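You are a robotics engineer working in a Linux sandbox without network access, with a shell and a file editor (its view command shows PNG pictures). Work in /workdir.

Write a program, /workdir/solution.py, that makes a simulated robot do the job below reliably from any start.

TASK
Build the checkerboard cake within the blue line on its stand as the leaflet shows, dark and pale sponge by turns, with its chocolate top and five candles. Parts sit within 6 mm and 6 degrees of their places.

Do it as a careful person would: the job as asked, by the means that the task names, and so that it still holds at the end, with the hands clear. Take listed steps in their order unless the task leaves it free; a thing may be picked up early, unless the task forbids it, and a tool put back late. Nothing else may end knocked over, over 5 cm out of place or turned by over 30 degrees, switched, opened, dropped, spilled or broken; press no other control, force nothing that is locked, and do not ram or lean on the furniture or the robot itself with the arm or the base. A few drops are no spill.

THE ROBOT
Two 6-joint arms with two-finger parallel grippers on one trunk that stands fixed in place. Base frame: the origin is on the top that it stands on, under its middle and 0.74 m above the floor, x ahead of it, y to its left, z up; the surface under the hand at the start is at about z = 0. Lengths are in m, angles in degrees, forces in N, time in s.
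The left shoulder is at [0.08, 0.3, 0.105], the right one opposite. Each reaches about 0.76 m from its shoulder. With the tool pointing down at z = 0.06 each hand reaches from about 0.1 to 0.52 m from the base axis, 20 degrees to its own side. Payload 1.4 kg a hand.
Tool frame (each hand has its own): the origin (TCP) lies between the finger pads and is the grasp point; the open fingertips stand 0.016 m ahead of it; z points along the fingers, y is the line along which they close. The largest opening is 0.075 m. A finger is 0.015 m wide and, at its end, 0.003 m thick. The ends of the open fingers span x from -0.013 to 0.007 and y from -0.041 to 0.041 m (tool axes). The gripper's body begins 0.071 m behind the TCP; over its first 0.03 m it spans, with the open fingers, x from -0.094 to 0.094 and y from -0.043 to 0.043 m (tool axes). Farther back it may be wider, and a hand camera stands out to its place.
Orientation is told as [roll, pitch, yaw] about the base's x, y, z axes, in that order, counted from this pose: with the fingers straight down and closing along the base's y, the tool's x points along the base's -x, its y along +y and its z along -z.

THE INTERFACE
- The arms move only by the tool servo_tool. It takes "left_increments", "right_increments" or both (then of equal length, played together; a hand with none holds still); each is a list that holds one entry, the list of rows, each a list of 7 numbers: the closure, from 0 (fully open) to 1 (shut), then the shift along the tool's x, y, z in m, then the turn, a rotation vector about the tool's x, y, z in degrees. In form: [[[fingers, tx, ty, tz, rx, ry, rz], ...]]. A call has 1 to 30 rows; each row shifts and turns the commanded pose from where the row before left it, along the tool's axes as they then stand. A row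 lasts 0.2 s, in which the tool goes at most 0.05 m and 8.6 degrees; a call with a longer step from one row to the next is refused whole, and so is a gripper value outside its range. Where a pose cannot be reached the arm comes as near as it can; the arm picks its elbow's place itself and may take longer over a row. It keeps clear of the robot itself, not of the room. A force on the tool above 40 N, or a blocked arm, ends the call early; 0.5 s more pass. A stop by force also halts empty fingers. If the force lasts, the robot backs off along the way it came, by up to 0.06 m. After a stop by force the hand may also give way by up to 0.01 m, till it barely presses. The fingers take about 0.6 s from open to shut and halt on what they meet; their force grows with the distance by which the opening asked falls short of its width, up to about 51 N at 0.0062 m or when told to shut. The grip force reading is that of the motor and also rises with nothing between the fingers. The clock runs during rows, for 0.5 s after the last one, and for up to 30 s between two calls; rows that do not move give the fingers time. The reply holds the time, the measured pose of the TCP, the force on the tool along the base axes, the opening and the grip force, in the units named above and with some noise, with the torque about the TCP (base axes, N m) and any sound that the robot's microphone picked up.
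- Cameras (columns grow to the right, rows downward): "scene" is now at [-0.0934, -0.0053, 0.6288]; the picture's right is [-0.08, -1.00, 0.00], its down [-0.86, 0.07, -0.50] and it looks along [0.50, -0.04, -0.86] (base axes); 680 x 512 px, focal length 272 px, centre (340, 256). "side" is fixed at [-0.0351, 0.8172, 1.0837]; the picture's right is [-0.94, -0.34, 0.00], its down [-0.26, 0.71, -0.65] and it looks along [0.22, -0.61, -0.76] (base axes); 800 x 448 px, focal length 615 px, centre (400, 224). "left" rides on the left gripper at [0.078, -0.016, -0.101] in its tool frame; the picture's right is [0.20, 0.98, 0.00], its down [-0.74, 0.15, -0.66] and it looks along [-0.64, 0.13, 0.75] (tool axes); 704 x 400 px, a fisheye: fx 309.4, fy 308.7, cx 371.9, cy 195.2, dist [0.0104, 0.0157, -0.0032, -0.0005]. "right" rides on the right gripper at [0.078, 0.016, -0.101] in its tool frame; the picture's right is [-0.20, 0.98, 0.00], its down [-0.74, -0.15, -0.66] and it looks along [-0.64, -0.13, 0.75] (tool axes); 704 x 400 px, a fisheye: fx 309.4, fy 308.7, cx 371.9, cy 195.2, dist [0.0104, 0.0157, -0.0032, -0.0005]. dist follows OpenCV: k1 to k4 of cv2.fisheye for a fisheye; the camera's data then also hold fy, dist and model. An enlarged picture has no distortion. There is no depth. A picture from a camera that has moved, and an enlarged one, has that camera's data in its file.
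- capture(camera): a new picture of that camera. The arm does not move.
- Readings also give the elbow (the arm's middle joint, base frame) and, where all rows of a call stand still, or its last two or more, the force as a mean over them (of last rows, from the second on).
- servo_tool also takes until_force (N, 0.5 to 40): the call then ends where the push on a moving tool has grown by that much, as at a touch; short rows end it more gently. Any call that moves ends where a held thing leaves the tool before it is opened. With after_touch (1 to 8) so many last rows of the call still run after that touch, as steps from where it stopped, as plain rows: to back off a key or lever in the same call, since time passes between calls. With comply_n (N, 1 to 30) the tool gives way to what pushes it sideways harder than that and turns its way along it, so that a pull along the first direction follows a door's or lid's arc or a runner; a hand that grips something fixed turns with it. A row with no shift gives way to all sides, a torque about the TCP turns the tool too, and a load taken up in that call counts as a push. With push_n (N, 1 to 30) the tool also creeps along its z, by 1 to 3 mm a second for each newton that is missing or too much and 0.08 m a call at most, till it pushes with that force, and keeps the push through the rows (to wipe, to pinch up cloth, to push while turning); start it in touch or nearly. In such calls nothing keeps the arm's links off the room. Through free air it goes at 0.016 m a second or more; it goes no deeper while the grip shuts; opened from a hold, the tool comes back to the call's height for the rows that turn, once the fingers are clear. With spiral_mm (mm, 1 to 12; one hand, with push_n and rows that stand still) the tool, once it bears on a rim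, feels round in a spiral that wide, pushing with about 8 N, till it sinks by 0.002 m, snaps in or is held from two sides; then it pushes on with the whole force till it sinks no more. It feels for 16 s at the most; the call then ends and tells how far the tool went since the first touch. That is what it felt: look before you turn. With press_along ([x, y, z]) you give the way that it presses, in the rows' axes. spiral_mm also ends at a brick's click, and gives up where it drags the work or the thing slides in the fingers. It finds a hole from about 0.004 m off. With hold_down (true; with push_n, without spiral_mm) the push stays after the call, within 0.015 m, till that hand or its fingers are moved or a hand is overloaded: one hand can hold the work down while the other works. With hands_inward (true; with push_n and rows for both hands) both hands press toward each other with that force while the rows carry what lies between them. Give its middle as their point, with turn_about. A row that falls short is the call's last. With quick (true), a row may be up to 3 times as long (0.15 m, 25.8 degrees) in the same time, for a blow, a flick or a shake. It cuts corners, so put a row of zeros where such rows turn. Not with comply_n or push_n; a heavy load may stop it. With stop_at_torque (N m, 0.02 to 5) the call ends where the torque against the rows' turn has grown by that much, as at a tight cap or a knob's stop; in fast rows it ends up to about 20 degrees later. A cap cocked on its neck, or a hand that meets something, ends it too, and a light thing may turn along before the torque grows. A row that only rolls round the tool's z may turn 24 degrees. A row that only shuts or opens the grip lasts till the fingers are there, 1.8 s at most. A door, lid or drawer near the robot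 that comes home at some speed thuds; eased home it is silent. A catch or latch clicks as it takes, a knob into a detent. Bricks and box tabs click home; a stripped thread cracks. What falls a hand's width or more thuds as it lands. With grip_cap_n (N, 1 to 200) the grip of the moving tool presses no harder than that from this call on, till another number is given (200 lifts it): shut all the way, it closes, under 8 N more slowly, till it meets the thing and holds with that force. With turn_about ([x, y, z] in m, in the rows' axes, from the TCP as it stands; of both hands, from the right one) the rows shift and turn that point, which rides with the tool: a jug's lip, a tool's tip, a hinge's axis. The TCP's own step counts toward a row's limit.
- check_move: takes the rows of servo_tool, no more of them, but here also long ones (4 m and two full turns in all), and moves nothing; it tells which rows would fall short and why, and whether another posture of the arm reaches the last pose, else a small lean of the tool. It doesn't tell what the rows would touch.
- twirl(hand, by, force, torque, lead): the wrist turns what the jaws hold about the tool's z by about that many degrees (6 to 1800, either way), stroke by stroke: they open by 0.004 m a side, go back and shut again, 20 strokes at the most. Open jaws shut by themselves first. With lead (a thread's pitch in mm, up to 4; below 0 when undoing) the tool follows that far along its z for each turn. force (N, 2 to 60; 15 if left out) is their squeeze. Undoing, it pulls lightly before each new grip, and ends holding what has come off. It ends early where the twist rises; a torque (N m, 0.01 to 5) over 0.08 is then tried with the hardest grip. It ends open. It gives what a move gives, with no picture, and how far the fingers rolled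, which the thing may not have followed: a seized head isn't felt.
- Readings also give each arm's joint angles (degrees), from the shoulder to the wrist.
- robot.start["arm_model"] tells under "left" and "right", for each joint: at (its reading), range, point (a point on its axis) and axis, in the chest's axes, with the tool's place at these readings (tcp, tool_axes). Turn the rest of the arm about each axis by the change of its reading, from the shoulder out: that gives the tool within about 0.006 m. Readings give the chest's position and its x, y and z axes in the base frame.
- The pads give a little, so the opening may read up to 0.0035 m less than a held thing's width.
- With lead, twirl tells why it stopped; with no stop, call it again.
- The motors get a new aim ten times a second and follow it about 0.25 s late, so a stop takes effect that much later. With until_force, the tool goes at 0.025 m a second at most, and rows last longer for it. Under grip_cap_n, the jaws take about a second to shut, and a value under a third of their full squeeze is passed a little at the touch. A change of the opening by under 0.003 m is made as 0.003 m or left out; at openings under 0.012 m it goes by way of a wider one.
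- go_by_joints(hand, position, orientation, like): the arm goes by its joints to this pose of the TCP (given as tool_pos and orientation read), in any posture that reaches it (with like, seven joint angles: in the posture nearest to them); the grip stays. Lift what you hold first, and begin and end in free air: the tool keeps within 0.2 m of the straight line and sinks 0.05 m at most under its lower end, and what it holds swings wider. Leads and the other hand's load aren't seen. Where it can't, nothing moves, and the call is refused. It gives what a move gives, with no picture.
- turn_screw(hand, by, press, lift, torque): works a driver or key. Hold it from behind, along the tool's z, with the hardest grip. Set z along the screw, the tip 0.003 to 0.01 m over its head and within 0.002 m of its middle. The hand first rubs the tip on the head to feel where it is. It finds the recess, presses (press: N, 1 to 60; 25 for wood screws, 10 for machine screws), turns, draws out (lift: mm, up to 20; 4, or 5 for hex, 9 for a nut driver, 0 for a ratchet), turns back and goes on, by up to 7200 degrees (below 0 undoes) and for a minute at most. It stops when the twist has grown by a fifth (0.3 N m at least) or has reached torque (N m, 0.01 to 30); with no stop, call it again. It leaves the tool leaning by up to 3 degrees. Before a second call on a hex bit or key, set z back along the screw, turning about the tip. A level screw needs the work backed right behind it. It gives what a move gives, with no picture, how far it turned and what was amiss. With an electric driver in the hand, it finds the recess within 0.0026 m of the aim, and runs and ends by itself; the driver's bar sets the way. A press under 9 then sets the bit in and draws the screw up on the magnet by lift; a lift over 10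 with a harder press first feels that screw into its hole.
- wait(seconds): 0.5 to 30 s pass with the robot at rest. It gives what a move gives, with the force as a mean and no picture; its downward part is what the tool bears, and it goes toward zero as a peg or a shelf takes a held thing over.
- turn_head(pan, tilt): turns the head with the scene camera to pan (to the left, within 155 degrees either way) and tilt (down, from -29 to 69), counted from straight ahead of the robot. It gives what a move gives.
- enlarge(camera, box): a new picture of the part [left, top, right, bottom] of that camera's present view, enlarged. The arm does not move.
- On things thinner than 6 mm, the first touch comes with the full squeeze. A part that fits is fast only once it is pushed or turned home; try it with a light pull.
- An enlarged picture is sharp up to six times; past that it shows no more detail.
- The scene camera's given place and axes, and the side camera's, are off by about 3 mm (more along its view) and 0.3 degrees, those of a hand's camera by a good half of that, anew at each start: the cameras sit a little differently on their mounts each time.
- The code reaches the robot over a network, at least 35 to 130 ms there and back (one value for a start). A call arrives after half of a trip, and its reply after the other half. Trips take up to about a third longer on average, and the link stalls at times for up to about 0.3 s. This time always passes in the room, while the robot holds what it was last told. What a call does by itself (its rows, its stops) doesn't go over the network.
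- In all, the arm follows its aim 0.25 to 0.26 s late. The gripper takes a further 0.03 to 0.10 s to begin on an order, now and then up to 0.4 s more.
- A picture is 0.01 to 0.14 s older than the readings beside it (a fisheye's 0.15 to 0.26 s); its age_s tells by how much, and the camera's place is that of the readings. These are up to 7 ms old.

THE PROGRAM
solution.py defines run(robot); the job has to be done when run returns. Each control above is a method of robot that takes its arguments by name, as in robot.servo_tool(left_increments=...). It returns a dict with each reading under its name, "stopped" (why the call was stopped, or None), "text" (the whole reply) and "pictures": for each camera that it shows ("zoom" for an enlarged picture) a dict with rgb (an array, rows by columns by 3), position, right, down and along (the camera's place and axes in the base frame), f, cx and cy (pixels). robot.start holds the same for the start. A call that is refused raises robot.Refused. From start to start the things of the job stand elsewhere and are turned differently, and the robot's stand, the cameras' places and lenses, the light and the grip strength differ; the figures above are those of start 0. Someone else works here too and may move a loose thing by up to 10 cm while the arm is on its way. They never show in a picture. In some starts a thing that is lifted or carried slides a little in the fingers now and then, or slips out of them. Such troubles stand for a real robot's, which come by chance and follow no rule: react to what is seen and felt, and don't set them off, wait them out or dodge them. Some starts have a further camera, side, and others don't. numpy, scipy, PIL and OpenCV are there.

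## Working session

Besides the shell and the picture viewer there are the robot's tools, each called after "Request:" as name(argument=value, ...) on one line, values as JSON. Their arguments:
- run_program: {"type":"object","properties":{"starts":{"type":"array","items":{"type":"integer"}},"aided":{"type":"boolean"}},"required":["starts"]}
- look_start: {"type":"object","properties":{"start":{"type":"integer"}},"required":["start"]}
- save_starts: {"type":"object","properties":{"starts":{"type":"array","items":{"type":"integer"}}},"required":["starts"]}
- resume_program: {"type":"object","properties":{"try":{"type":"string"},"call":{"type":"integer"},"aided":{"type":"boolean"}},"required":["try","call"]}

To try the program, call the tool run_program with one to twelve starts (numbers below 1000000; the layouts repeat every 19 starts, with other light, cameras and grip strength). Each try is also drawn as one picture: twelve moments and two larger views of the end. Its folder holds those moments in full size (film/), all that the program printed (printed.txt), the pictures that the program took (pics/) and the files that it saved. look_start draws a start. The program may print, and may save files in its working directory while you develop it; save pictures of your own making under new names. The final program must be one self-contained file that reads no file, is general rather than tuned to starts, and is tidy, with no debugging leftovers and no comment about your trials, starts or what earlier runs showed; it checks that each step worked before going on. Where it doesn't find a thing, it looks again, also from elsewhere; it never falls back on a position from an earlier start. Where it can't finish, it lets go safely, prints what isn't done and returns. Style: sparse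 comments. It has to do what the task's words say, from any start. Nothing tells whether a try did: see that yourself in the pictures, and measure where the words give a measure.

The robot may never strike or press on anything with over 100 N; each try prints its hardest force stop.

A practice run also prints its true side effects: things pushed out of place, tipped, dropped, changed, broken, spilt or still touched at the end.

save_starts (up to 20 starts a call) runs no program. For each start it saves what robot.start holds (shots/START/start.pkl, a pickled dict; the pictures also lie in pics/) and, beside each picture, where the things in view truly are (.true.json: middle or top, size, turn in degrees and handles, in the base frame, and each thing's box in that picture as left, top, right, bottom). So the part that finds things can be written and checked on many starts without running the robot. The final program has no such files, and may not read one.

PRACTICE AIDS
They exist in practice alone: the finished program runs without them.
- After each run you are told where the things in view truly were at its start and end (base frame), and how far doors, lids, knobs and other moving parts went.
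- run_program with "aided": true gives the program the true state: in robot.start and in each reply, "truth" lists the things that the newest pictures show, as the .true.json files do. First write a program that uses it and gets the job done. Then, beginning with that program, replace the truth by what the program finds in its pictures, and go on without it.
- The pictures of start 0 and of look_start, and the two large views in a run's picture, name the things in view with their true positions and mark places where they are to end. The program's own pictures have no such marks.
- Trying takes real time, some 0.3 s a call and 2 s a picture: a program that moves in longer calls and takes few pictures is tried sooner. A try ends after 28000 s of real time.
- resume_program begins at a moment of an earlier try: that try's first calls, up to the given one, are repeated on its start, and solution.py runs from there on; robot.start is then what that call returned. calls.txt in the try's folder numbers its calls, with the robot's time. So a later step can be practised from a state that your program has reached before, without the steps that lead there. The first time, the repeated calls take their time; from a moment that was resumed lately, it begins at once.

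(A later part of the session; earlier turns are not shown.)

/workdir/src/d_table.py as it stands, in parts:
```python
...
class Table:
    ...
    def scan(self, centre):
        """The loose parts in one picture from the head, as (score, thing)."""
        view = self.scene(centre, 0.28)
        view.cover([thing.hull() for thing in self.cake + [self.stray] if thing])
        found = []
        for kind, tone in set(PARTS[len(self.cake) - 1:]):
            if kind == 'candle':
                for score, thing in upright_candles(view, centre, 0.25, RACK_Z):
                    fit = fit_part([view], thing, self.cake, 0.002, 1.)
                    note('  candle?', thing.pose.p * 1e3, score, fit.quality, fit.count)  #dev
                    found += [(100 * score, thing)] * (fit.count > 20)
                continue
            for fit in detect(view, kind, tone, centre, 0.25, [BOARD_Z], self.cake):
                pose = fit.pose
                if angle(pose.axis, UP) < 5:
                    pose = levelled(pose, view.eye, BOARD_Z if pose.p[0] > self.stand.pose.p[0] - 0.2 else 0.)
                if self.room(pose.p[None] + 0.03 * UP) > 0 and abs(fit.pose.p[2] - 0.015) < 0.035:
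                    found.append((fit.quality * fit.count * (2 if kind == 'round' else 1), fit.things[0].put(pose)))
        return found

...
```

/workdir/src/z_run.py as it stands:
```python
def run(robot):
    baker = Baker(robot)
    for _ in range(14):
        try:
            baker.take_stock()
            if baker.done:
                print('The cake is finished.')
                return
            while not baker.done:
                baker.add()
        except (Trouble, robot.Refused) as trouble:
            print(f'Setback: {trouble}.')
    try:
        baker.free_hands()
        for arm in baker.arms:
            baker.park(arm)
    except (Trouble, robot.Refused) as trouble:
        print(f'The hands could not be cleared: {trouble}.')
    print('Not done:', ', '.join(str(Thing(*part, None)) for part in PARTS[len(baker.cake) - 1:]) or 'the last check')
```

```bash
cd /workdir; cat build.py; cat dev/hooks.py; cat src/x_full.py dev/x_full.py 2>/dev/null; cat dev/brief.sh dev/n.sh; nproc; free -g
```

```text
import glob, sys, re, os
parts = [open(f).read().strip('\n') for f in sorted(glob.glob('/workdir/src/[a-y]_*.py'))]
mode = sys.argv[1] if len(sys.argv) > 1 else 'final'
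if mode == 'final':
    text = '\n\n\n'.join(parts + [open('/workdir/src/z_run.py').read().strip('\n')]) + '\n'
    text = ''.join(l for l in text.splitlines(True) if not l.rstrip().endswith('#dev'))
else:
    text = '\n\n\n'.join(parts + [open('/workdir/dev/hooks.py').read(), open(f'/workdir/dev/{mode}.py').read()])
    if len(sys.argv) > 2:
        import pickle, base64
        f = open(glob.glob(f'/workdir/runs/{sys.argv[2]}*/log.pkl')[0], 'rb'); states = []
        try:
            while True:
                e = pickle.load(f)
                if e[1] == 'note:state': states.append((e[0], e[2]['state']))
        except EOFError: pass
        print([(n, len(s['cake']) - 1) for n, s in states])
        text += f'RESUME = {base64.b64encode(pickle.dumps(dict(states)[int(sys.argv[3])]))!r}\n'
text = text.replace('__MOST__', os.environ.get('MOST', '8'))
open('/workdir/solution.py', 'w').write(text)
compile(text, 'solution.py', 'exec'); print(mode, text.count('\n'), 'lines')
import pickle, time
np.set_printoptions(precision=1, suppress=True, linewidth=200)
class Log:
    me = None
    def __init__(s, robot):
        s._r = robot; s.Refused = robot.Refused; s.start = robot.start; s.n = 0; s.pic = 0; s.truth = robot.start.get('truth'); Log.me = s
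        s._f = open('log.pkl', 'wb'); s._t = open('notes.txt', 'w'); s._put('start', {}, robot.start); s.t0 = time.time()
    def _put(s, name, kw, r):
        q = {k: v for k, v in r.items() if k not in ('pictures', 'text')}
        q['pictures'] = {c: {k: v for k, v in p.items() if k != 'rgb'} for c, p in r.get('pictures', {}).items()}
        s.pic += len(q['pictures']); s.last = {**getattr(s, '__dict__').get('last', {}), **r}
        if r.get('truth'): s.truth = r['truth']
        if r.get('stopped') or 'sound' in r.get('text', '').lower() or 'hear' in r.get('text', '').lower():
            q['text'] = r.get('text'); note('TEXT', r.get('stopped'), [l for l in r['text'].splitlines() if 'sound' in l.lower() or 'hear' in l.lower()])
        pickle.dump((s.n, name, kw, q), s._f); s._f.flush()
    def __getattr__(s, name):
        def call(**kw):
            s.n += 1
            r = getattr(s._r, name)(**kw)
            s._put(name, kw, r)
            return r
        return call
def note(*a):
    s = Log.me
    if s: print(f'c{s.n} p{s.pic}' + (f' [{time.time() - s.t0:.0f}s cpu {time.process_time():.0f}]' if a[0] in ('PLAN', 'END') else ''), *[round(float(x), 2) if isinstance(x, (float, np.floating)) else x for x in a], file=s._t, flush=True)
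def keep(tag, **kw):
    s = Log.me
    if s: pickle.dump((s.n, 'note:' + tag, dict(kw, pic=s.pic), {}), s._f); s._f.flush()
NAMES={'birthday candle':('candle',None),'cake stand':('stand',None),'chocolate cake top':('top','dark'),'chocolate sponge round':('round','dark'),'vanilla sponge round':('round','pale'),'large chocolate sponge ring':('large','dark'),'large vanilla sponge ring':('large','pale'),'small chocolate sponge ring':('small','dark'),'small vanilla sponge ring':('small','pale')}
def true_of(t):
    s = Log.me
    if not s or not s.truth: return None
    T = s.truth['things'] if isinstance(s.truth, dict) else s.truth
    T = [x for x in T if NAMES.get(x['name']) == (t.kind, t.tone)]
    mid = t.pose.at([0, 0, {'stand': -.02, 'top': .012, 'candle': .035}.get(t.kind, .013)])
    return (min(T, key=lambda x: norm(x['centre'] - mid)), mid) if T else None
def miss(t):
    r = true_of(t)
    return '' if r is None else f"| true {np.array(r[0]['centre']) * 1e3} t{r[0].get('tilt')} miss {(r[1] - r[0]['centre']) * 1e3}"
def true_rel(t, b):
    ref = b.cake[10] if t.kind == 'candle' else b.cake[-1] if t.kind in ('small', 'round') else b.stand
    if not true_of(t) or not true_of(ref): return ''
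    if t.kind != 'candle':
        return f"| true rel {(np.array(true_of(t)[0]['centre']) - true_of(ref)[0]['centre']) * 1e3 - [0, 0, (ref is b.stand) * (33 + 26 * ((len(b.cake) - 1) // 3) - (t.kind == 'top') * 1.5)]} t{true_of(t)[0]['tilt']}"
    top = true_of(b.cake[10])[0]; c = np.array(true_of(t)[0]['centre']) - [0, 0, .035]
    holes = np.array(top['centre']) + (HOLES * [1, 1, 0]) @ turn(UP * np.radians(wrap(top['yaw'] + 90, 72))).T + [0, 0, -.0115 + .004]
    return f'| true rel {(c - holes[norm(c - holes).argmin()]) * 1e3}'
import zlib
def pack(t): return (t.kind, t.tone, t.pose.p, t.pose.R)
def keep_fit(fit, views, things, others, shift, tilt, reaches, jaws, squash):
    if Log.me and len(reaches) < 7:
        keep('fit', views=[(v.number, v.gain, v.pose.p, v.pose.R, zlib.compress(v.free.tobytes(), 1)) for v in views], things=[pack(t) for t in things], others=[pack(t) for t in others], shift=shift, tilt=tilt, reaches=reaches, jaws=jaws and (jaws.p, jaws.R), squash=squash)
def freeze(b):
    def conv(o):
        if isinstance(o, (Pose, Thing, Arm)): return {'__c': type(o).__name__, **{k: conv(v) for k, v in vars(o).items() if k != 'robot'}}
        if isinstance(o, (list, tuple)): return type(o)(conv(v) for v in o)
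        if isinstance(o, dict): return {k: conv(v) for k, v in o.items() if k != 'rgb'}
        return o
    keep('state', state={k: conv(v) for k, v in vars(b).items() if k != 'robot'})
def thaw(state, robot):
    def conv(o):
        if isinstance(o, dict) and '__c' in o:
            x = object.__new__(globals()[o['__c']]); vars(x).update({k: conv(v) for k, v in o.items() if k != '__c'})
            if o['__c'] == 'Arm': x.robot = robot
            return x
        if isinstance(o, (list, tuple)): return type(o)(conv(v) for v in o)
        if isinstance(o, dict): return {k: conv(v) for k, v in o.items()}
        return o
    b = object.__new__(Baker); vars(b).update(conv(state)); b.robot = robot
    return b
def guarded(f):
    def run(robot):
        import traceback
        try: f(robot)
        except Exception as e:
            note('CRASH', traceback.format_exc()); print('CRASH', repr(e)[:150], traceback.extract_tb(e.__traceback__)[-1].lineno)
    return run
RESUME = None
def begin(robot):
    import base64
    b = thaw(pickle.loads(base64.b64decode(RESUME)), robot) if RESUME else Baker(robot)
    for a in b.arms: vars(a).setdefault('bias', np.zeros(3))
    vars(b).setdefault('tries', 0); vars(b).setdefault('stray', None)
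    return b
MOST = int('__MOST__')
@guarded
def run(robot):
    robot = Log(robot)
    b = begin(robot); last = []
    for k in range(9):
        try:
            if k or not RESUME: b.take_stock()
            if b.done:
                print('finished'); note('END'); return
            while not b.done:
                freeze(b); b.add()
        except Trouble as e:
            note('TROUBLE', e); print(len(b.cake) - 1, e)
            last.append((len(b.cake), str(e)))
            if last[-3:] == [last[-1]] * 3 or len(last) >= MOST: break
    print('gave up')
#!/bin/bash
# brief.sh RUN : one line per part
for d in /workdir/runs/$1*; do echo "== $d"; sed -E 's/ +/ /g; s/\[ /[/g; s/ \]/]/g' $d/notes.txt | awk '/ error /{n++; next} / down /{ if(n) printf " E%d", n; n=0; $1=$2=$3=""; printf "%s", substr($0,3); next} / seat /{ $1=$2=""; sub(/\] \[[^]]*\] \| /,"] "); sub(/miss.*/,""); printf "%s", $0; next} /slid\?/{printf " slid?"; next} /PLAN/{ if(n) printf " E%d",n; n=0; sub(/PLAN /,""); sub(/ lean.*/,""); printf "\n%s", $0} /TROUBLE|CRASH/{ if(n) printf " E%d",n; n=0; printf "\n  %s", substr($0,1,110)} END{print ""}' | cut -c1-${2:-260}; done
#!/bin/bash
# n.sh RUN FROMCALL TOCALL [regex] [width]
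sed -E 's/ +/ /g; s/\[ /[/g; s/ \]/]/g; s/np.float64//g' /workdir/runs/$1*/notes.txt | awk -v a=$2 -v b=$3 '{n=substr($1,2)+0} n>=a && n<=b' | grep -E "${4:-.}" | grep -v " off " | cut -c1-${5:-190}
2
               total        used        free      shared  buff/cache   available
Mem:               3           0           3           0           0           3
Swap:              0           0           0
```

```bash
cd /workdir; sed -i 's/found += \[(100 \* score, thing)\] \* (fit.count > 20)/found += [(100 * score, thing)] * bool(fit.quality > 0.4 and fit.count > 20)/' src/d_table.py; grep -n "fit.count > 20" src/d_table.py; cp -r src bak/src_1335; MOST=4 python3 build.py x_full; python3 -m pyflakes solution.py 2>/dev/null | head; du -sh runs; df -h /workdir | tail -1
```

```text
133:                    found += [(100 * score, thing)] * bool(fit.quality > 0.4 and fit.count > 20)
x_full 1499 lines
1.3G	runs
/dev/vda        252G  2.8G   79G   4% /
```

Request:
run_program(starts=[0,3,8,14,1,2,5,7,9,11,13,17], aided=true)

```text
start 0: the program ran to its end; ended at 1033 s after 582 calls; force stops 0; side effects: sponge core0 broken; sponge core2 broken; picture: runs/027_start0/film.png
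truly, at the start (base frame, m): cake stand middle [0.417, -0.07, 0.034], turned -90.0 degrees; chocolate sponge round middle [0.312, -0.23, 0.027], turned -90.0 degrees; small vanilla sponge ring middle [0.241, -0.476, 0.027], turned 3.0 degrees; large chocolate sponge ring middle [0.454, 0.29, 0.027], turned -90.0 degrees; vanilla sponge round middle [0.397, -0.253, 0.027], turned 139.0 degrees; small chocolate sponge ring middle [0.22, -0.331, 0.027], turned 63.0 degrees; large vanilla sponge ring middle [0.29, 0.29, 0.027], turned -90.0 degrees; chocolate sponge round middle [0.479, -0.214, 0.027], turned 159.0 degrees; small vanilla sponge ring middle [0.292, 0.13, 0.027], turned -90.0 degrees; large chocolate sponge ring middle [0.452, 0.125, 0.027], turned -90.0 degrees; chocolate cake top middle [0.442, -0.4, 0.026], turned -90.0 degrees; birthday candle middle [0.244, 0.01, 0.054], turned -90.0 degrees; birthday candle middle [0.244, -0.035, 0.054], turned -90.0 degrees; birthday candle middle [0.244, -0.08, 0.054], turned -90.0 degrees; birthday candle middle [0.244, -0.125, 0.054], turned -90.0 degrees; birthday candle middle [0.244, -0.17, 0.054], turned -90.0 degrees
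truly, at the end (base frame, m): cake stand middle [0.417, -0.07, 0.034], turned -90.0 degrees; chocolate sponge round middle [0.418, -0.07, 0.119], turned -51.0 degrees; small vanilla sponge ring middle [0.418, -0.071, 0.119], turned 89.0 degrees; large chocolate sponge ring middle [0.417, -0.072, 0.067], turned -123.0 degrees; vanilla sponge round middle [0.422, -0.072, 0.093], turned 176.0 degrees; small chocolate sponge ring middle [0.42, -0.071, 0.093], turned 136.0 degrees; large vanilla sponge ring middle [0.419, -0.071, 0.093], turned -126.0 degrees; chocolate sponge round middle [0.416, -0.073, 0.067], turned -163.0 degrees; small vanilla sponge ring middle [0.418, -0.074, 0.067], turned -103.0 degrees; large chocolate sponge ring middle [0.418, -0.072, 0.119], turned -92.0 degrees; chocolate cake top middle [0.415, -0.07, 0.144], turned -18.0 degrees; birthday candle middle [0.432, -0.019, 0.172], turned -106.0 degrees; birthday candle middle [0.372, -0.038, 0.172], turned -97.0 degrees; birthday candle middle [0.371, -0.101, 0.172], turned -98.0 degrees; birthday candle middle [0.431, -0.121, 0.172], turned -97.0 degrees; birthday candle middle [0.469, -0.07, 0.172], turned -84.0 degrees
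14 no candle is within reach
finished

start 3: the program ran to its end; ended at 1161 s after 669 calls; force stops 0; side effects: sponge core2 broken; picture: runs/027_start3/film.png
truly, at the start (base frame, m): cake stand middle [0.416, -0.058, 0.034], turned -90.0 degrees; chocolate sponge round middle [0.311, -0.218, 0.027], turned -90.0 degrees; small vanilla sponge ring middle [0.223, -0.454, 0.027], turned -40.0 degrees; large chocolate sponge ring middle [0.453, 0.302, 0.027], turned -90.0 degrees; vanilla sponge round middle [0.373, -0.254, 0.027], turned 6.0 degrees; small chocolate sponge ring middle [0.276, -0.323, 0.027], turned -90.0 degrees; large vanilla sponge ring middle [0.289, 0.302, 0.027], turned -90.0 degrees; chocolate sponge round middle [0.484, -0.262, 0.027], turned -132.0 degrees; small vanilla sponge ring middle [0.291, 0.142, 0.027], turned -90.0 degrees; large chocolate sponge ring middle [0.451, 0.137, 0.027], turned -90.0 degrees; chocolate cake top middle [0.441, -0.388, 0.026], turned -90.0 degrees; birthday candle middle [0.243, 0.022, 0.054], turned -90.0 degrees; birthday candle middle [0.243, -0.023, 0.054], turned -90.0 degrees; birthday candle middle [0.243, -0.068, 0.054], turned -90.0 degrees; birthday candle middle [0.243, -0.113, 0.054], turned -90.0 degrees; birthday candle middle [0.243, -0.158, 0.054], turned -90.0 degrees
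truly, at the end (base frame, m): cake stand middle [0.416, -0.058, 0.034], turned -90.0 degrees; chocolate sponge round middle [0.416, -0.059, 0.119], turned -66.0 degrees; small vanilla sponge ring middle [0.417, -0.059, 0.119], turned 32.0 degrees; large chocolate sponge ring middle [0.417, -0.059, 0.067], turned -134.0 degrees; vanilla sponge round middle [0.417, -0.056, 0.093], turned 38.0 degrees; small chocolate sponge ring middle [0.417, -0.055, 0.093], turned -54.0 degrees; large vanilla sponge ring middle [0.416, -0.056, 0.093], turned -124.0 degrees; chocolate sponge round middle [0.416, -0.059, 0.067], turned -86.0 degrees; small vanilla sponge ring middle [0.418, -0.059, 0.067], turned -103.0 degrees; large chocolate sponge ring middle [0.416, -0.059, 0.119], turned -100.0 degrees; chocolate cake top middle [0.419, -0.057, 0.144], turned -18.0 degrees; birthday candle middle [0.473, -0.057, 0.172], turned -115.0 degrees; birthday candle middle [0.435, -0.005, 0.172], turned -78.0 degrees; birthday candle middle [0.376, -0.089, 0.172], turned -84.0 degrees; birthday candle middle [0.436, -0.108, 0.172], turned -106.0 degrees; birthday candle middle [0.376, -0.025, 0.172], turned -73.0 degrees
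8 the right arm was stopped: stopped in row 2 (right hand): the held thing left the tool; the commanded pose is now the measured one
9 the dark top has not stayed in its place
13 the candle cannot be put in its place as it is held
finished

start 8: the program ran to its end; ended at 995 s after 563 calls; force stops 0; side effects: none; picture: runs/027_start8/film.png
truly, at the start (base frame, m): cake stand middle [0.415, -0.191, 0.034], turned -90.0 degrees; chocolate sponge round middle [0.31, -0.351, 0.027], turned -90.0 degrees; small vanilla sponge ring middle [0.19, -0.579, 0.023], turned -89.0 degrees; large chocolate sponge ring middle [0.452, 0.169, 0.027], turned -90.0 degrees; vanilla sponge round middle [0.389, -0.38, 0.027], turned -60.0 degrees; small chocolate sponge ring middle [0.166, -0.431, 0.02], turned 11.0 degrees; large vanilla sponge ring middle [0.288, 0.169, 0.027], turned -90.0 degrees; chocolate sponge round middle [0.467, -0.329, 0.027], turned -167.0 degrees; small vanilla sponge ring middle [0.29, 0.009, 0.027], turned -90.0 degrees; large chocolate sponge ring middle [0.45, 0.004, 0.027], turned -90.0 degrees; chocolate cake top middle [0.439, -0.521, 0.026], turned -90.0 degrees; birthday candle middle [0.242, -0.111, 0.054], turned -90.0 degrees; birthday candle middle [0.242, -0.156, 0.054], turned -90.0 degrees; birthday candle middle [0.242, -0.201, 0.054], turned -90.0 degrees; birthday candle middle [0.242, -0.246, 0.054], turned -90.0 degrees; birthday candle middle [0.242, -0.291, 0.054], turned -90.0 degrees
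truly, at the end (base frame, m): cake stand middle [0.415, -0.191, 0.034], turned -90.0 degrees; chocolate sponge round middle [0.417, -0.191, 0.067], turned -43.0 degrees; small vanilla sponge ring middle [0.415, -0.19, 0.119], turned -77.0 degrees; large chocolate sponge ring middle [0.414, -0.191, 0.119], turned -147.0 degrees; vanilla sponge round middle [0.415, -0.194, 0.093], turned -12.0 degrees; small chocolate sponge ring middle [0.414, -0.193, 0.093], turned 95.0 degrees; large vanilla sponge ring middle [0.413, -0.192, 0.093], turned -128.0 degrees; chocolate sponge round middle [0.414, -0.19, 0.119], turned -154.0 degrees; small vanilla sponge ring middle [0.417, -0.191, 0.067], turned -126.0 degrees; large chocolate sponge ring middle [0.417, -0.191, 0.067], turned -105.0 degrees; chocolate cake top middle [0.411, -0.191, 0.144], turned -20.0 degrees; birthday candle middle [0.429, -0.14, 0.172], turned -96.0 degrees; birthday candle middle [0.465, -0.192, 0.172], turned -97.0 degrees; birthday candle middle [0.426, -0.243, 0.172], turned -65.0 degrees; birthday candle middle [0.366, -0.221, 0.172], turned -61.0 degrees; birthday candle middle [0.368, -0.157, 0.172], turned -37.0 degrees
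6 the dark large ring has slid in the fingers
9 the right arm was stopped: stopped in row 18 (right hand): the held thing left the tool; the commanded pose is now the measured one
finished

start 14: the program ran to its end; ended at 990 s after 541 calls; force stops 0; side effects: none; picture: runs/027_start14/film.png
truly, at the start (base frame, m): cake stand middle [0.417, -0.22, 0.034], turned -90.0 degrees; chocolate sponge round middle [0.312, -0.38, 0.027], turned -90.0 degrees; small vanilla sponge ring middle [0.148, -0.456, 0.013], turned 19.0 degrees; large chocolate sponge ring middle [0.454, 0.14, 0.027], turned -90.0 degrees; vanilla sponge round middle [0.395, -0.42, 0.027], turned 42.0 degrees; small chocolate sponge ring middle [0.186, -0.61, 0.022], turned 110.0 degrees; large vanilla sponge ring middle [0.29, 0.14, 0.027], turned -90.0 degrees; chocolate sponge round middle [0.48, -0.404, 0.027], turned -111.0 degrees; small vanilla sponge ring middle [0.292, -0.02, 0.027], turned -90.0 degrees; large chocolate sponge ring middle [0.452, -0.025, 0.027], turned -90.0 degrees; chocolate cake top middle [0.442, -0.55, 0.026], turned -90.0 degrees; birthday candle middle [0.244, -0.14, 0.054], turned -90.0 degrees; birthday candle middle [0.244, -0.185, 0.054], turned -90.0 degrees; birthday candle middle [0.244, -0.23, 0.054], turned -90.0 degrees; birthday candle middle [0.244, -0.275, 0.054], turned -90.0 degrees; birthday candle middle [0.244, -0.32, 0.054], turned -90.0 degrees
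truly, at the end (base frame, m): cake stand middle [0.417, -0.22, 0.034], turned -90.0 degrees; chocolate sponge round middle [0.417, -0.221, 0.119], turned -46.0 degrees; small vanilla sponge ring middle [0.418, -0.22, 0.119], turned 103.0 degrees; large chocolate sponge ring middle [0.417, -0.221, 0.119], turned -114.0 degrees; vanilla sponge round middle [0.415, -0.221, 0.093], turned 101.0 degrees; small chocolate sponge ring middle [0.416, -0.221, 0.093], turned -153.0 degrees; large vanilla sponge ring middle [0.417, -0.22, 0.093], turned -140.0 degrees; chocolate sponge round middle [0.416, -0.218, 0.067], turned -64.0 degrees; small vanilla sponge ring middle [0.416, -0.218, 0.067], turned -126.0 degrees; large chocolate sponge ring middle [0.417, -0.219, 0.067], turned -117.0 degrees; chocolate cake top middle [0.417, -0.221, 0.144], turned -18.0 degrees; birthday candle middle [0.433, -0.169, 0.172], turned -98.0 degrees; birthday candle middle [0.47, -0.22, 0.172], turned -95.0 degrees; birthday candle middle [0.434, -0.271, 0.172], turned -85.0 degrees; birthday candle middle [0.373, -0.253, 0.172], turned -49.0 degrees; birthday candle middle [0.373, -0.189, 0.172], turned -27.0 degrees
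finished

start 1: the program ran to its end; ended at 464 s after 232 calls; force stops 0; side effects: none; picture: runs/027_start1/film.png
truly, at the start (base frame, m): cake stand middle [0.417, -0.07, 0.034], turned -90.0 degrees; chocolate sponge round middle [0.312, -0.23, 0.027], turned -90.0 degrees; small vanilla sponge ring middle [0.224, -0.469, 0.027], turned -146.0 degrees; large chocolate sponge ring middle [0.454, 0.29, 0.027], turned -90.0 degrees; vanilla sponge round middle [0.386, -0.212, 0.027], turned -46.0 degrees; small chocolate sponge ring middle [0.169, -0.298, 0.02], turned 84.0 degrees; large vanilla sponge ring middle [0.29, 0.29, 0.027], turned -90.0 degrees; chocolate sponge round middle [0.464, -0.284, 0.027], turned 1.0 degrees; small vanilla sponge ring middle [0.292, 0.13, 0.027], turned -90.0 degrees; large chocolate sponge ring middle [0.452, 0.125, 0.027], turned -90.0 degrees; chocolate cake top middle [0.442, -0.4, 0.026], turned -90.0 degrees; birthday candle middle [0.244, 0.01, 0.054], turned -90.0 degrees; birthday candle middle [0.244, -0.035, 0.054], turned -90.0 degrees; birthday candle middle [0.244, -0.08, 0.054], turned -90.0 degrees; birthday candle middle [0.244, -0.125, 0.054], turned -90.0 degrees; birthday candle middle [0.244, -0.17, 0.054], turned -90.0 degrees
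truly, at the end (base frame, m): cake stand middle [0.417, -0.07, 0.034], turned -90.0 degrees; chocolate sponge round middle [0.312, -0.23, 0.027], turned -90.0 degrees; small vanilla sponge ring middle [0.224, -0.469, 0.027], turned -146.0 degrees; large chocolate sponge ring middle [0.415, -0.07, 0.067], turned -125.0 degrees; vanilla sponge round middle [0.386, -0.212, 0.027], turned -47.0 degrees; small chocolate sponge ring middle [0.169, -0.298, 0.02], turned 84.0 degrees; large vanilla sponge ring middle [0.418, -0.07, 0.093], turned -126.0 degrees; chocolate sponge round middle [0.417, -0.069, 0.067], turned 49.0 degrees; small vanilla sponge ring middle [0.416, -0.069, 0.067], turned -102.0 degrees; large chocolate sponge ring middle [0.452, 0.125, 0.027], turned -90.0 degrees; chocolate cake top middle [0.442, -0.4, 0.026], turned -90.0 degrees; birthday candle middle [0.244, 0.01, 0.054], turned -90.0 degrees; birthday candle middle [0.244, -0.035, 0.054], turned -90.0 degrees; birthday candle middle [0.244, -0.08, 0.054], turned -90.0 degrees; birthday candle middle [0.244, -0.125, 0.054], turned -90.0 degrees; birthday candle middle [0.244, -0.17, 0.054], turned -90.0 degrees
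4 the fingers are not around the dark small ring
4 the fingers are not around the dark small ring
4 the fingers are not around the dark small ring
gave up

start 2: the program ran to its end; ended at 175 s after 86 calls; force stops 0; side effects: sponge large2 is still touched; sponge large2 does not stay where it was left; picture: runs/027_start2/film.png
truly, at the start (base frame, m): cake stand middle [0.416, -0.23, 0.034], turned -90.0 degrees; chocolate sponge round middle [0.31, -0.389, 0.027], turned -90.0 degrees; small vanilla sponge ring middle [0.214, -0.625, 0.027], turned -96.0 degrees; large chocolate sponge ring middle [0.454, 0.13, 0.027], turned -90.0 degrees; vanilla sponge round middle [0.395, -0.389, 0.027], turned -90.0 degrees; small chocolate sponge ring middle [0.221, -0.487, 0.027], turned -84.0 degrees; large vanilla sponge ring middle [0.29, 0.131, 0.027], turned -90.0 degrees; chocolate sponge round middle [0.48, -0.39, 0.027], turned -90.0 degrees; small vanilla sponge ring middle [0.291, -0.029, 0.027], turned -90.0 degrees; large chocolate sponge ring middle [0.451, -0.035, 0.027], turned -90.0 degrees; chocolate cake top middle [0.44, -0.56, 0.026], turned -90.0 degrees; birthday candle middle [0.243, -0.149, 0.054], turned -90.0 degrees; birthday candle middle [0.243, -0.194, 0.054], turned -90.0 degrees; birthday candle middle [0.243, -0.239, 0.054], turned -90.0 degrees; birthday candle middle [0.243, -0.284, 0.054], turned -90.0 degrees; birthday candle middle [0.243, -0.329, 0.054], turned -90.0 degrees
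truly, at the end (base frame, m): cake stand middle [0.353, -0.165, 0.034], turned -91.0 degrees; chocolate sponge round middle [0.31, -0.389, 0.027], turned -90.0 degrees; small vanilla sponge ring middle [0.214, -0.625, 0.027], turned -96.0 degrees; large chocolate sponge ring middle [0.454, 0.13, 0.027], turned -90.0 degrees; vanilla sponge round middle [0.395, -0.389, 0.027], turned -90.0 degrees; small chocolate sponge ring middle [0.221, -0.487, 0.027], turned -84.0 degrees; large vanilla sponge ring middle [0.29, 0.131, 0.027], turned -90.0 degrees; chocolate sponge round middle [0.48, -0.39, 0.027], turned -90.0 degrees; small vanilla sponge ring middle [0.291, -0.029, 0.027], turned -90.0 degrees; large chocolate sponge ring middle [0.454, -0.042, 0.042], turned -103.0 degrees; chocolate cake top middle [0.44, -0.56, 0.026], turned -90.0 degrees; birthday candle middle [0.243, -0.149, 0.054], turned -90.0 degrees; birthday candle middle [0.243, -0.194, 0.054], turned -90.0 degrees; birthday candle middle [0.243, -0.239, 0.054], turned -90.0 degrees; birthday candle middle [0.243, -0.284, 0.054], turned -90.0 degrees; birthday candle middle [0.243, -0.329, 0.054], turned -90.0 degrees
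0 the dark large ring has slid in the fingers
0 the dark large ring is not seen in the hand
0 there is no place to put the dark large ring down
0 there is no place to put the dark large ring down
gave up

start 5: the program ran to its end; ended at 936 s after 545 calls; force stops 0; side effects: sponge core1 broken; picture: runs/027_start5/film.png
truly, at the start (base frame, m): cake stand middle [0.417, -0.27, 0.034], turned -90.0 degrees; chocolate sponge round middle [0.312, -0.43, 0.027], turned -90.0 degrees; small vanilla sponge ring middle [0.254, -0.676, 0.027], turned -161.0 degrees; large chocolate sponge ring middle [0.454, 0.09, 0.027], turned -90.0 degrees; vanilla sponge round middle [0.397, -0.43, 0.027], turned -90.0 degrees; small chocolate sponge ring middle [0.164, -0.53, 0.013], turned 160.0 degrees; large vanilla sponge ring middle [0.29, 0.09, 0.027], turned -90.0 degrees; chocolate sponge round middle [0.482, -0.43, 0.027], turned -90.0 degrees; small vanilla sponge ring middle [0.292, -0.07, 0.027], turned -90.0 degrees; large chocolate sponge ring middle [0.452, -0.075, 0.027], turned -90.0 degrees; chocolate cake top middle [0.442, -0.6, 0.026], turned -90.0 degrees; birthday candle middle [0.244, -0.19, 0.054], turned -90.0 degrees; birthday candle middle [0.244, -0.235, 0.054], turned -90.0 degrees; birthday candle middle [0.244, -0.28, 0.054], turned -90.0 degrees; birthday candle middle [0.244, -0.325, 0.054], turned -90.0 degrees; birthday candle middle [0.244, -0.37, 0.054], turned -90.0 degrees
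truly, at the end (base frame, m): cake stand middle [0.417, -0.27, 0.034], turned -90.0 degrees; chocolate sponge round middle [0.42, -0.272, 0.067], turned -41.0 degrees; small vanilla sponge ring middle [0.419, -0.271, 0.067], turned -103.0 degrees; large chocolate sponge ring middle [0.417, -0.27, 0.119], turned -115.0 degrees; vanilla sponge round middle [0.417, -0.27, 0.093], turned -40.0 degrees; small chocolate sponge ring middle [0.417, -0.271, 0.093], turned -140.0 degrees; large vanilla sponge ring middle [0.417, -0.271, 0.093], turned -140.0 degrees; chocolate sponge round middle [0.419, -0.272, 0.119], turned -55.0 degrees; small vanilla sponge ring middle [0.418, -0.271, 0.119], turned -136.0 degrees; large chocolate sponge ring middle [0.419, -0.271, 0.067], turned -117.0 degrees; chocolate cake top middle [0.417, -0.269, 0.144], turned -18.0 degrees; birthday candle middle [0.47, -0.269, 0.172], turned -96.0 degrees; birthday candle middle [0.433, -0.218, 0.172], turned -72.0 degrees; birthday candle middle [0.373, -0.301, 0.172], turned -62.0 degrees; birthday candle middle [0.373, -0.238, 0.172], turned -37.0 degrees; birthday candle middle [0.434, -0.321, 0.172], turned -37.0 degrees
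finished

start 7: the program ran to its end; ended at 995 s after 577 calls; force stops 0; side effects: none; picture: runs/027_start7/film.png
truly, at the start (base frame, m): cake stand middle [0.417, -0.12, 0.034], turned -90.0 degrees; chocolate sponge round middle [0.312, -0.28, 0.027], turned -90.0 degrees; small vanilla sponge ring middle [0.19, -0.498, 0.023], turned 175.0 degrees; large chocolate sponge ring middle [0.454, 0.24, 0.027], turned -90.0 degrees; vanilla sponge round middle [0.39, -0.287, 0.027], turned 170.0 degrees; small chocolate sponge ring middle [0.19, -0.362, 0.022], turned 140.0 degrees; large vanilla sponge ring middle [0.29, 0.24, 0.027], turned -90.0 degrees; chocolate sponge round middle [0.477, -0.306, 0.027], turned 2.0 degrees; small vanilla sponge ring middle [0.292, 0.08, 0.027], turned -90.0 degrees; large chocolate sponge ring middle [0.452, 0.075, 0.027], turned -90.0 degrees; chocolate cake top middle [0.442, -0.45, 0.026], turned -90.0 degrees; birthday candle middle [0.244, -0.04, 0.054], turned -90.0 degrees; birthday candle middle [0.244, -0.085, 0.054], turned -90.0 degrees; birthday candle middle [0.244, -0.13, 0.054], turned -90.0 degrees; birthday candle middle [0.244, -0.175, 0.054], turned -90.0 degrees; birthday candle middle [0.244, -0.22, 0.054], turned -90.0 degrees
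truly, at the end (base frame, m): cake stand middle [0.417, -0.12, 0.034], turned -90.0 degrees; chocolate sponge round middle [0.416, -0.118, 0.067], turned -43.0 degrees; small vanilla sponge ring middle [0.418, -0.12, 0.119], turned -88.0 degrees; large chocolate sponge ring middle [0.417, -0.12, 0.119], turned -164.0 degrees; vanilla sponge round middle [0.42, -0.12, 0.093], turned -153.0 degrees; small chocolate sponge ring middle [0.419, -0.12, 0.093], turned -133.0 degrees; large vanilla sponge ring middle [0.418, -0.12, 0.093], turned -126.0 degrees; chocolate sponge round middle [0.417, -0.12, 0.119], turned 38.0 degrees; small vanilla sponge ring middle [0.417, -0.119, 0.067], turned -123.0 degrees; large chocolate sponge ring middle [0.416, -0.119, 0.067], turned -93.0 degrees; chocolate cake top middle [0.419, -0.124, 0.144], turned -17.0 degrees; birthday candle middle [0.435, -0.072, 0.172], turned -94.0 degrees; birthday candle middle [0.436, -0.174, 0.172], turned -109.0 degrees; birthday candle middle [0.472, -0.123, 0.172], turned -95.0 degrees; birthday candle middle [0.375, -0.093, 0.172], turned -71.0 degrees; birthday candle middle [0.375, -0.155, 0.172], turned -72.0 degrees
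9 the dark top has not stayed in its place
9 the dark top has not stayed in its place
finished

start 9: the program ran to its end; ended at 503 s after 250 calls; force stops 0; side effects: none; picture: runs/027_start9/film.png
truly, at the start (base frame, m): cake stand middle [0.417, -0.12, 0.034], turned -90.0 degrees; chocolate sponge round middle [0.312, -0.28, 0.027], turned -90.0 degrees; small vanilla sponge ring middle [0.24, -0.515, 0.027], turned 116.0 degrees; large chocolate sponge ring middle [0.454, 0.24, 0.027], turned -90.0 degrees; vanilla sponge round middle [0.386, -0.297, 0.027], turned -128.0 degrees; small chocolate sponge ring middle [0.277, -0.385, 0.027], turned -90.0 degrees; large vanilla sponge ring middle [0.29, 0.24, 0.027], turned -90.0 degrees; chocolate sponge round middle [0.485, -0.301, 0.027], turned 21.0 degrees; small vanilla sponge ring middle [0.292, 0.08, 0.027], turned -90.0 degrees; large chocolate sponge ring middle [0.452, 0.075, 0.027], turned -90.0 degrees; chocolate cake top middle [0.442, -0.45, 0.026], turned -90.0 degrees; birthday candle middle [0.244, -0.04, 0.054], turned -90.0 degrees; birthday candle middle [0.244, -0.085, 0.054], turned -90.0 degrees; birthday candle middle [0.244, -0.13, 0.054], turned -90.0 degrees; birthday candle middle [0.244, -0.175, 0.054], turned -90.0 degrees; birthday candle middle [0.244, -0.22, 0.054], turned -90.0 degrees
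truly, at the end (base frame, m): cake stand middle [0.373, -0.054, 0.034], turned -90.0 degrees; chocolate sponge round middle [0.312, -0.28, 0.027], turned -90.0 degrees; small vanilla sponge ring middle [0.372, -0.055, 0.067], turned -159.0 degrees; large chocolate sponge ring middle [0.454, 0.24, 0.027], turned -90.0 degrees; vanilla sponge round middle [0.386, -0.297, 0.027], turned -128.0 degrees; small chocolate sponge ring middle [0.277, -0.385, 0.027], turned -90.0 degrees; large vanilla sponge ring middle [0.37, -0.055, 0.093], turned -108.0 degrees; chocolate sponge round middle [0.372, -0.055, 0.067], turned 70.0 degrees; small vanilla sponge ring middle [0.292, 0.08, 0.027], turned -90.0 degrees; large chocolate sponge ring middle [0.373, -0.054, 0.067], turned -92.0 degrees; chocolate cake top middle [0.442, -0.45, 0.026], turned -90.0 degrees; birthday candle middle [0.244, -0.04, 0.054], turned -90.0 degrees; birthday candle middle [0.244, -0.085, 0.054], turned -90.0 degrees; birthday candle middle [0.244, -0.13, 0.054], turned -90.0 degrees; birthday candle middle [0.244, -0.175, 0.054], turned -90.0 degrees; birthday candle middle [0.244, -0.22, 0.054], turned -90.0 degrees
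0 the right hand cannot reach its goal
0 the fingers are not around the dark large ring
3 the left arm was stopped: stopped in row 5 (left hand): the held thing left the tool; the commanded pose is now the measured one
3 the pale large ring has not stayed in its place
gave up

start 11: the program ran to its end; ended at 373 s after 201 calls; force stops 0; side effects: none; picture: runs/027_start11/film.png
truly, at the start (base frame, m): cake stand middle [0.417, -0.07, 0.034], turned -90.0 degrees; chocolate sponge round middle [0.312, -0.23, 0.027], turned -90.0 degrees; small vanilla sponge ring middle [0.176, -0.435, 0.021], turned 161.0 degrees; large chocolate sponge ring middle [0.454, 0.29, 0.027], turned -90.0 degrees; vanilla sponge round middle [0.381, -0.214, 0.027], turned -26.0 degrees; small chocolate sponge ring middle [0.217, -0.297, 0.027], turned -176.0 degrees; large vanilla sponge ring middle [0.29, 0.29, 0.027], turned -90.0 degrees; chocolate sponge round middle [0.483, -0.259, 0.027], turned 140.0 degrees; small vanilla sponge ring middle [0.292, 0.13, 0.027], turned -90.0 degrees; large chocolate sponge ring middle [0.452, 0.125, 0.027], turned -90.0 degrees; chocolate cake top middle [0.442, -0.4, 0.026], turned -90.0 degrees; birthday candle middle [0.244, 0.01, 0.054], turned -90.0 degrees; birthday candle middle [0.244, -0.035, 0.054], turned -90.0 degrees; birthday candle middle [0.244, -0.08, 0.054], turned -90.0 degrees; birthday candle middle [0.244, -0.125, 0.054], turned -90.0 degrees; birthday candle middle [0.244, -0.17, 0.054], turned -90.0 degrees
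truly, at the end (base frame, m): cake stand middle [0.417, -0.07, 0.034], turned -90.0 degrees; chocolate sponge round middle [0.417, -0.071, 0.067], turned -54.0 degrees; small vanilla sponge ring middle [0.176, -0.435, 0.021], turned 161.0 degrees; large chocolate sponge ring middle [0.416, -0.07, 0.067], turned -123.0 degrees; vanilla sponge round middle [0.381, -0.214, 0.027], turned -26.0 degrees; small chocolate sponge ring middle [0.217, -0.297, 0.027], turned -176.0 degrees; large vanilla sponge ring middle [0.42, -0.068, 0.093], turned -126.0 degrees; chocolate sponge round middle [0.483, -0.259, 0.027], turned 140.0 degrees; small vanilla sponge ring middle [0.416, -0.07, 0.067], turned -102.0 degrees; large chocolate sponge ring middle [0.452, 0.125, 0.027], turned -90.0 degrees; chocolate cake top middle [0.442, -0.4, 0.026], turned -90.0 degrees; birthday candle middle [0.244, 0.01, 0.054], turned -90.0 degrees; birthday candle middle [0.244, -0.035, 0.054], turned -90.0 degrees; birthday candle middle [0.244, -0.08, 0.054], turned -90.0 degrees; birthday candle middle [0.244, -0.125, 0.054], turned -90.0 degrees; birthday candle middle [0.244, -0.17, 0.054], turned -90.0 degrees
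3 the pale large ring has not stayed in its place
4 no dark small ring is within reach
4 no dark small ring is within reach
4 no dark small ring is within reach
gave up

start 13: the program ran to its end; ended at 320 s after 170 calls; force stops 0; side effects: none; picture: runs/027_start13/film.png
truly, at the start (base frame, m): cake stand middle [0.412, -0.056, 0.034], turned -90.0 degrees; chocolate sponge round middle [0.308, -0.217, 0.027], turned -90.0 degrees; small vanilla sponge ring middle [0.275, -0.442, 0.027], turned -90.0 degrees; large chocolate sponge ring middle [0.447, 0.304, 0.027], turned -90.0 degrees; vanilla sponge round middle [0.393, -0.216, 0.027], turned -90.0 degrees; small chocolate sponge ring middle [0.183, -0.316, 0.022], turned -55.0 degrees; large vanilla sponge ring middle [0.283, 0.303, 0.027], turned -90.0 degrees; chocolate sponge round middle [0.467, -0.214, 0.027], turned 28.0 degrees; small vanilla sponge ring middle [0.286, 0.143, 0.027], turned -90.0 degrees; large chocolate sponge ring middle [0.446, 0.139, 0.027], turned -90.0 degrees; chocolate cake top middle [0.439, -0.386, 0.026], turned -90.0 degrees; birthday candle middle [0.239, 0.023, 0.054], turned -90.0 degrees; birthday candle middle [0.239, -0.022, 0.054], turned -90.0 degrees; birthday candle middle [0.239, -0.067, 0.054], turned -90.0 degrees; birthday candle middle [0.24, -0.112, 0.054], turned -90.0 degrees; birthday candle middle [0.24, -0.157, 0.054], turned -90.0 degrees
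truly, at the end (base frame, m): cake stand middle [0.412, -0.056, 0.034], turned -90.0 degrees; chocolate sponge round middle [0.308, -0.217, 0.027], turned -90.0 degrees; small vanilla sponge ring middle [0.275, -0.442, 0.027], turned -90.0 degrees; large chocolate sponge ring middle [0.412, -0.057, 0.067], turned -122.0 degrees; vanilla sponge round middle [0.393, -0.216, 0.027], turned -90.0 degrees; small chocolate sponge ring middle [0.183, -0.316, 0.022], turned -55.0 degrees; large vanilla sponge ring middle [0.413, -0.057, 0.093], turned -123.0 degrees; chocolate sponge round middle [0.414, -0.057, 0.067], turned 63.0 degrees; small vanilla sponge ring middle [0.413, -0.057, 0.067], turned -102.0 degrees; large chocolate sponge ring middle [0.446, 0.139, 0.027], turned -90.0 degrees; chocolate cake top middle [0.439, -0.386, 0.026], turned -90.0 degrees; birthday candle middle [0.239, 0.023, 0.054], turned -90.0 degrees; birthday candle middle [0.239, -0.022, 0.054], turned -90.0 degrees; birthday candle middle [0.239, -0.067, 0.054], turned -90.0 degrees; birthday candle middle [0.24, -0.112, 0.054], turned -90.0 degrees; birthday candle middle [0.24, -0.157, 0.054], turned -90.0 degrees
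4 no dark small ring is within reach
4 no dark small ring is within reach
4 no dark small ring is within reach
gave up

start 17: the program ran to its end; ended at 556 s after 306 calls; force stops 0; side effects: sponge core0 broken; picture: runs/027_start17/film.png
truly, at the start (base frame, m): cake stand middle [0.417, -0.27, 0.034], turned -90.0 degrees; chocolate sponge round middle [0.312, -0.43, 0.027], turned -90.0 degrees; small vanilla sponge ring middle [0.146, -0.483, 0.013], turned -25.0 degrees; large chocolate sponge ring middle [0.454, 0.09, 0.027], turned -90.0 degrees; vanilla sponge round middle [0.394, -0.413, 0.027], turned -113.0 degrees; small chocolate sponge ring middle [0.173, -0.635, 0.021], turned -131.0 degrees; large vanilla sponge ring middle [0.29, 0.09, 0.027], turned -90.0 degrees; chocolate sponge round middle [0.482, -0.43, 0.027], turned -90.0 degrees; small vanilla sponge ring middle [0.292, -0.07, 0.027], turned -90.0 degrees; large chocolate sponge ring middle [0.452, -0.075, 0.027], turned -90.0 degrees; chocolate cake top middle [0.442, -0.6, 0.026], turned -90.0 degrees; birthday candle middle [0.244, -0.19, 0.054], turned -90.0 degrees; birthday candle middle [0.244, -0.235, 0.054], turned -90.0 degrees; birthday candle middle [0.244, -0.28, 0.054], turned -90.0 degrees; birthday candle middle [0.244, -0.325, 0.054], turned -90.0 degrees; birthday candle middle [0.244, -0.37, 0.054], turned -90.0 degrees
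truly, at the end (base frame, m): cake stand middle [0.417, -0.27, 0.034], turned -90.0 degrees; chocolate sponge round middle [0.416, -0.27, 0.119], turned -30.0 degrees; small vanilla sponge ring middle [0.417, -0.27, 0.119], turned 48.0 degrees; large chocolate sponge ring middle [0.417, -0.27, 0.119], turned -126.0 degrees; vanilla sponge round middle [0.418, -0.271, 0.093], turned -53.0 degrees; small chocolate sponge ring middle [0.418, -0.27, 0.093], turned -47.0 degrees; large vanilla sponge ring middle [0.417, -0.27, 0.093], turned -151.0 degrees; chocolate sponge round middle [0.418, -0.271, 0.067], turned -42.0 degrees; small vanilla sponge ring middle [0.418, -0.271, 0.067], turned -125.0 degrees; large chocolate sponge ring middle [0.417, -0.271, 0.067], turned -117.0 degrees; chocolate cake top middle [0.418, -0.273, 0.144], turned -18.0 degrees; birthday candle middle [0.244, -0.19, 0.054], turned -90.0 degrees; birthday candle middle [0.244, -0.235, 0.054], turned -90.0 degrees; birthday candle middle [0.244, -0.28, 0.054], turned -90.0 degrees; birthday candle middle [0.244, -0.325, 0.054], turned -90.0 degrees; birthday candle middle [0.244, -0.37, 0.054], turned -90.0 degrees
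9 the dark top has not stayed in its place
9 no dark top is within reach
9 no dark top is within reach
9 no dark top is within reach
gave up
```

```bash
cd /workdir; for s in 0 3 5 17 8 14 7; do echo "== $s"; grep -E "PLAN.*round|gripped" runs/027_start$s/notes.txt | grep -A1 "round" | grep gripped | cut -c1-80; done; dev/brief.sh 027_start0 200
```

```text
== 0
c114 p47   gripped 37.8 1.0
c205 p77   gripped 39.4 3.4
c288 p106   gripped 38.1 0.2
== 3
c117 p49   gripped 38.0 0.9
c207 p80   gripped 38.5 6.1
c291 p109   gripped 39.3 3.6
c315 p118   gripped 38.5 3.4
== 5
c94 p42   gripped 38.4 4.3
c175 p70   gripped 37.8 0.5
c259 p100   gripped 37.5 6.6
== 17
c83 p37   gripped 37.0 7.3
c159 p66   gripped 39.0 4.6
c239 p95   gripped 37.5 0.3
== 8
c88 p39   gripped 38.8 4.3
c173 p68   gripped 39.5 3.3
c304 p118   gripped 37.2 7.1
== 14
c95 p39   gripped 39.4 3.8
c179 p68   gripped 37.9 5.8
c266 p99   gripped 39.4 4.1
== 7
c92 p39   gripped 36.5 6.5
c167 p66   gripped 38.3 5.2
c275 p106   gripped 39.4 4.1
== /workdir/runs/027_start0
  seat 0.0 0.0 [0. 0. 0.] 0.0 [0.] | true [452. 125. 27.] t0 
c19 p11 [64s cpu 9] dark large ring left 1.51 slid? slid? slid? E3 [-0.8 -1.1 2.8] 0.47 -1.0 | true rel [-1. -1. 2.] t1  seat 0.96 161.0 [-1.4 -0.9 0.3] 0.63 [100.] | true [416. -71. 67.] t0 
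c59 p27 [225s cpu 14] pale small ring left 0.88 E4 [-0.5 -1.4 3.8] 0.38 16.0 | true rel [0. -1. 19.] t0 [-0.2 -0.9 -0.2] 0.3 1.0 | true rel [0. -1. 0.] t0  seat 0.94 112.14 [-0.4 -0.5 1.] 0.24 [100. 1
c94 p38 [347s cpu 16] dark round right 1.07 slid? E3 [-0.1 -1.3 -2.] 0.87 16.85 | true rel [0. 0. 14.] t1  seat 0.54 31.83 [-0. 0.1 1.2] 1.25 [100. 100. 97.5] | true [416. -73. 67.] t0 
c136 p54 [507s cpu 20] pale large ring left 0.85 E3 [0.4 -0.8 2.4] 0.19 -1.0 | true rel [2. -1. 1.] t0  seat 0.79 99.15 [1.8 -0.7 0.6] 0.72 [100.] | true [419. -71. 93.] t0 
c170 p64 [638s cpu 22] dark small ring right 0.2 slid? E3 [0.3 -0.7 -0.2] 0.25 16.0 | true rel [1. -1. 16.] t0 [-1.4 -0.9 1.1] 1.95 1.0 | true rel [1. 0. 2.] t0  seat 0.52 49.53 [-0.2 -0.1 1.5] 1.44 [
c197 p74 [730s cpu 23] pale round right 0.07 E3 [0.8 -1.2 0.2] 0.17 16.0 | true rel [2. -1. 16.] t0  seat 1.0 57.0 [0. -0.2 -0.5] 1.53 [100. 100. 100.] | true [422. -72. 93.] t0 
c224 p84 [816s cpu 25] dark large ring right 1.35 E2 [0.8 -0.7 1.2] 0.22 -1.0 | true rel [1. -2. -0.] t0  seat 0.87 100.83 [0.8 -0.9 -0.7] 0.23 [100.] | true [418. -72. 119.] t0 
c249 p93 [906s cpu 27] pale small ring right 0.01 slid? E3 [0.3 -1. -0.7] 0.59 16.0 | true rel [1. 0. 15.] t0 [-0.2 0.7 3.4] 0.46 1.0 | true rel [0. 1. 4.] t0  seat 0.85 72.2 [-0.2 0.6 0.9] 0.78 [100.
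c279 p103 [1014s cpu 29] dark round right 0.17 slid? E6 [-0.4 0.2 -3.4] 0.14 16.0 | true rel [0. 1. 13.] t1 [-1. -0.1 0.1] 0.61 16.0 | true rel [0. 1. 16.] t1  seat 0.5 28.73 [-0.1 0.1 1.] 1.65 [100. 
c324 p117 [1174s cpu 32] dark top right 0.65 slid? E5 [0.3 -0.3 3.3] 0.83 -1.0 | true rel [-3. 0. 0.5] t0  seat 0.9 161.17 [-1.2 1.5 -0.6] 0.82 [] | true [415. -70. 144.] t0 
c361 p129 [1337s cpu 35] candle right 2.15 E3 [-0.5 -0.6 -2.7] 0.49 10.0 | true rel [0. 1. 7.5] [-0.6 -0.3 -1.3] 0.18 3.0 | true rel [-1. 1. 1.5]  seat 0.56 69.53 [0. -0.1 -0.1] 1.0 [] | true [468. -7
c399 p148 [1452s cpu 39] candle right 2.12 slid? E3 [-0.1 0.4 1.6] 0.22 10.0 | true rel [0. -0.3 11.5] [-0.1 0.2 -1.4] 0.06 3.0 | true rel [0. -0.3 1.5]  seat 0.74 87.46 [0.1 -0.1 -0.1] 0.18 [] | true
c439 p167 [1567s cpu 43] candle right 0.79 E5 [-0.8 -1. -0.9] 0.2 10.0 | true rel [0. 1.3 8.5] [-1.7 -0.5 -0.6] 0.12 3.0 | true rel [0. 2.3 1.5]  seat 0.67 82.97 [-0. 0.1 0.3] 0.55 [] | true [431. -12
c489 p190 [1712s cpu 48] candle right 0.77 E2 [-0.5 -0.9 -0.3] 0.56 10.0 | true rel [1.5 -0.3 10.5] [-0.2 -0.3 -0.4] 0.37 3.0 | true rel [1.5 -0.3 2.5]  seat 0.67 78.09 [-0.1 0.1 -0.3] 0.24 [] | true 
c522 p207 [1804s cpu 51] candle right 0.42 E2 [-0.8 -0.8 -2.1] 0.43 10.0 | true rel [1.5 0.3 7.5] [-0.8 -0.1 0.5] 0.55 3.0 | true rel [1.5 1.3 2.5]  seat 0.68 83.54 [-0.1 0.1 -0.2] 0.39 [] | true [371
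  c578 p233 TROUBLE no candle is within reach  seat 0.58 65.75 [-0. -0.3 0.7] 4.32 [] | true [432. -19. 172.] t0 
```

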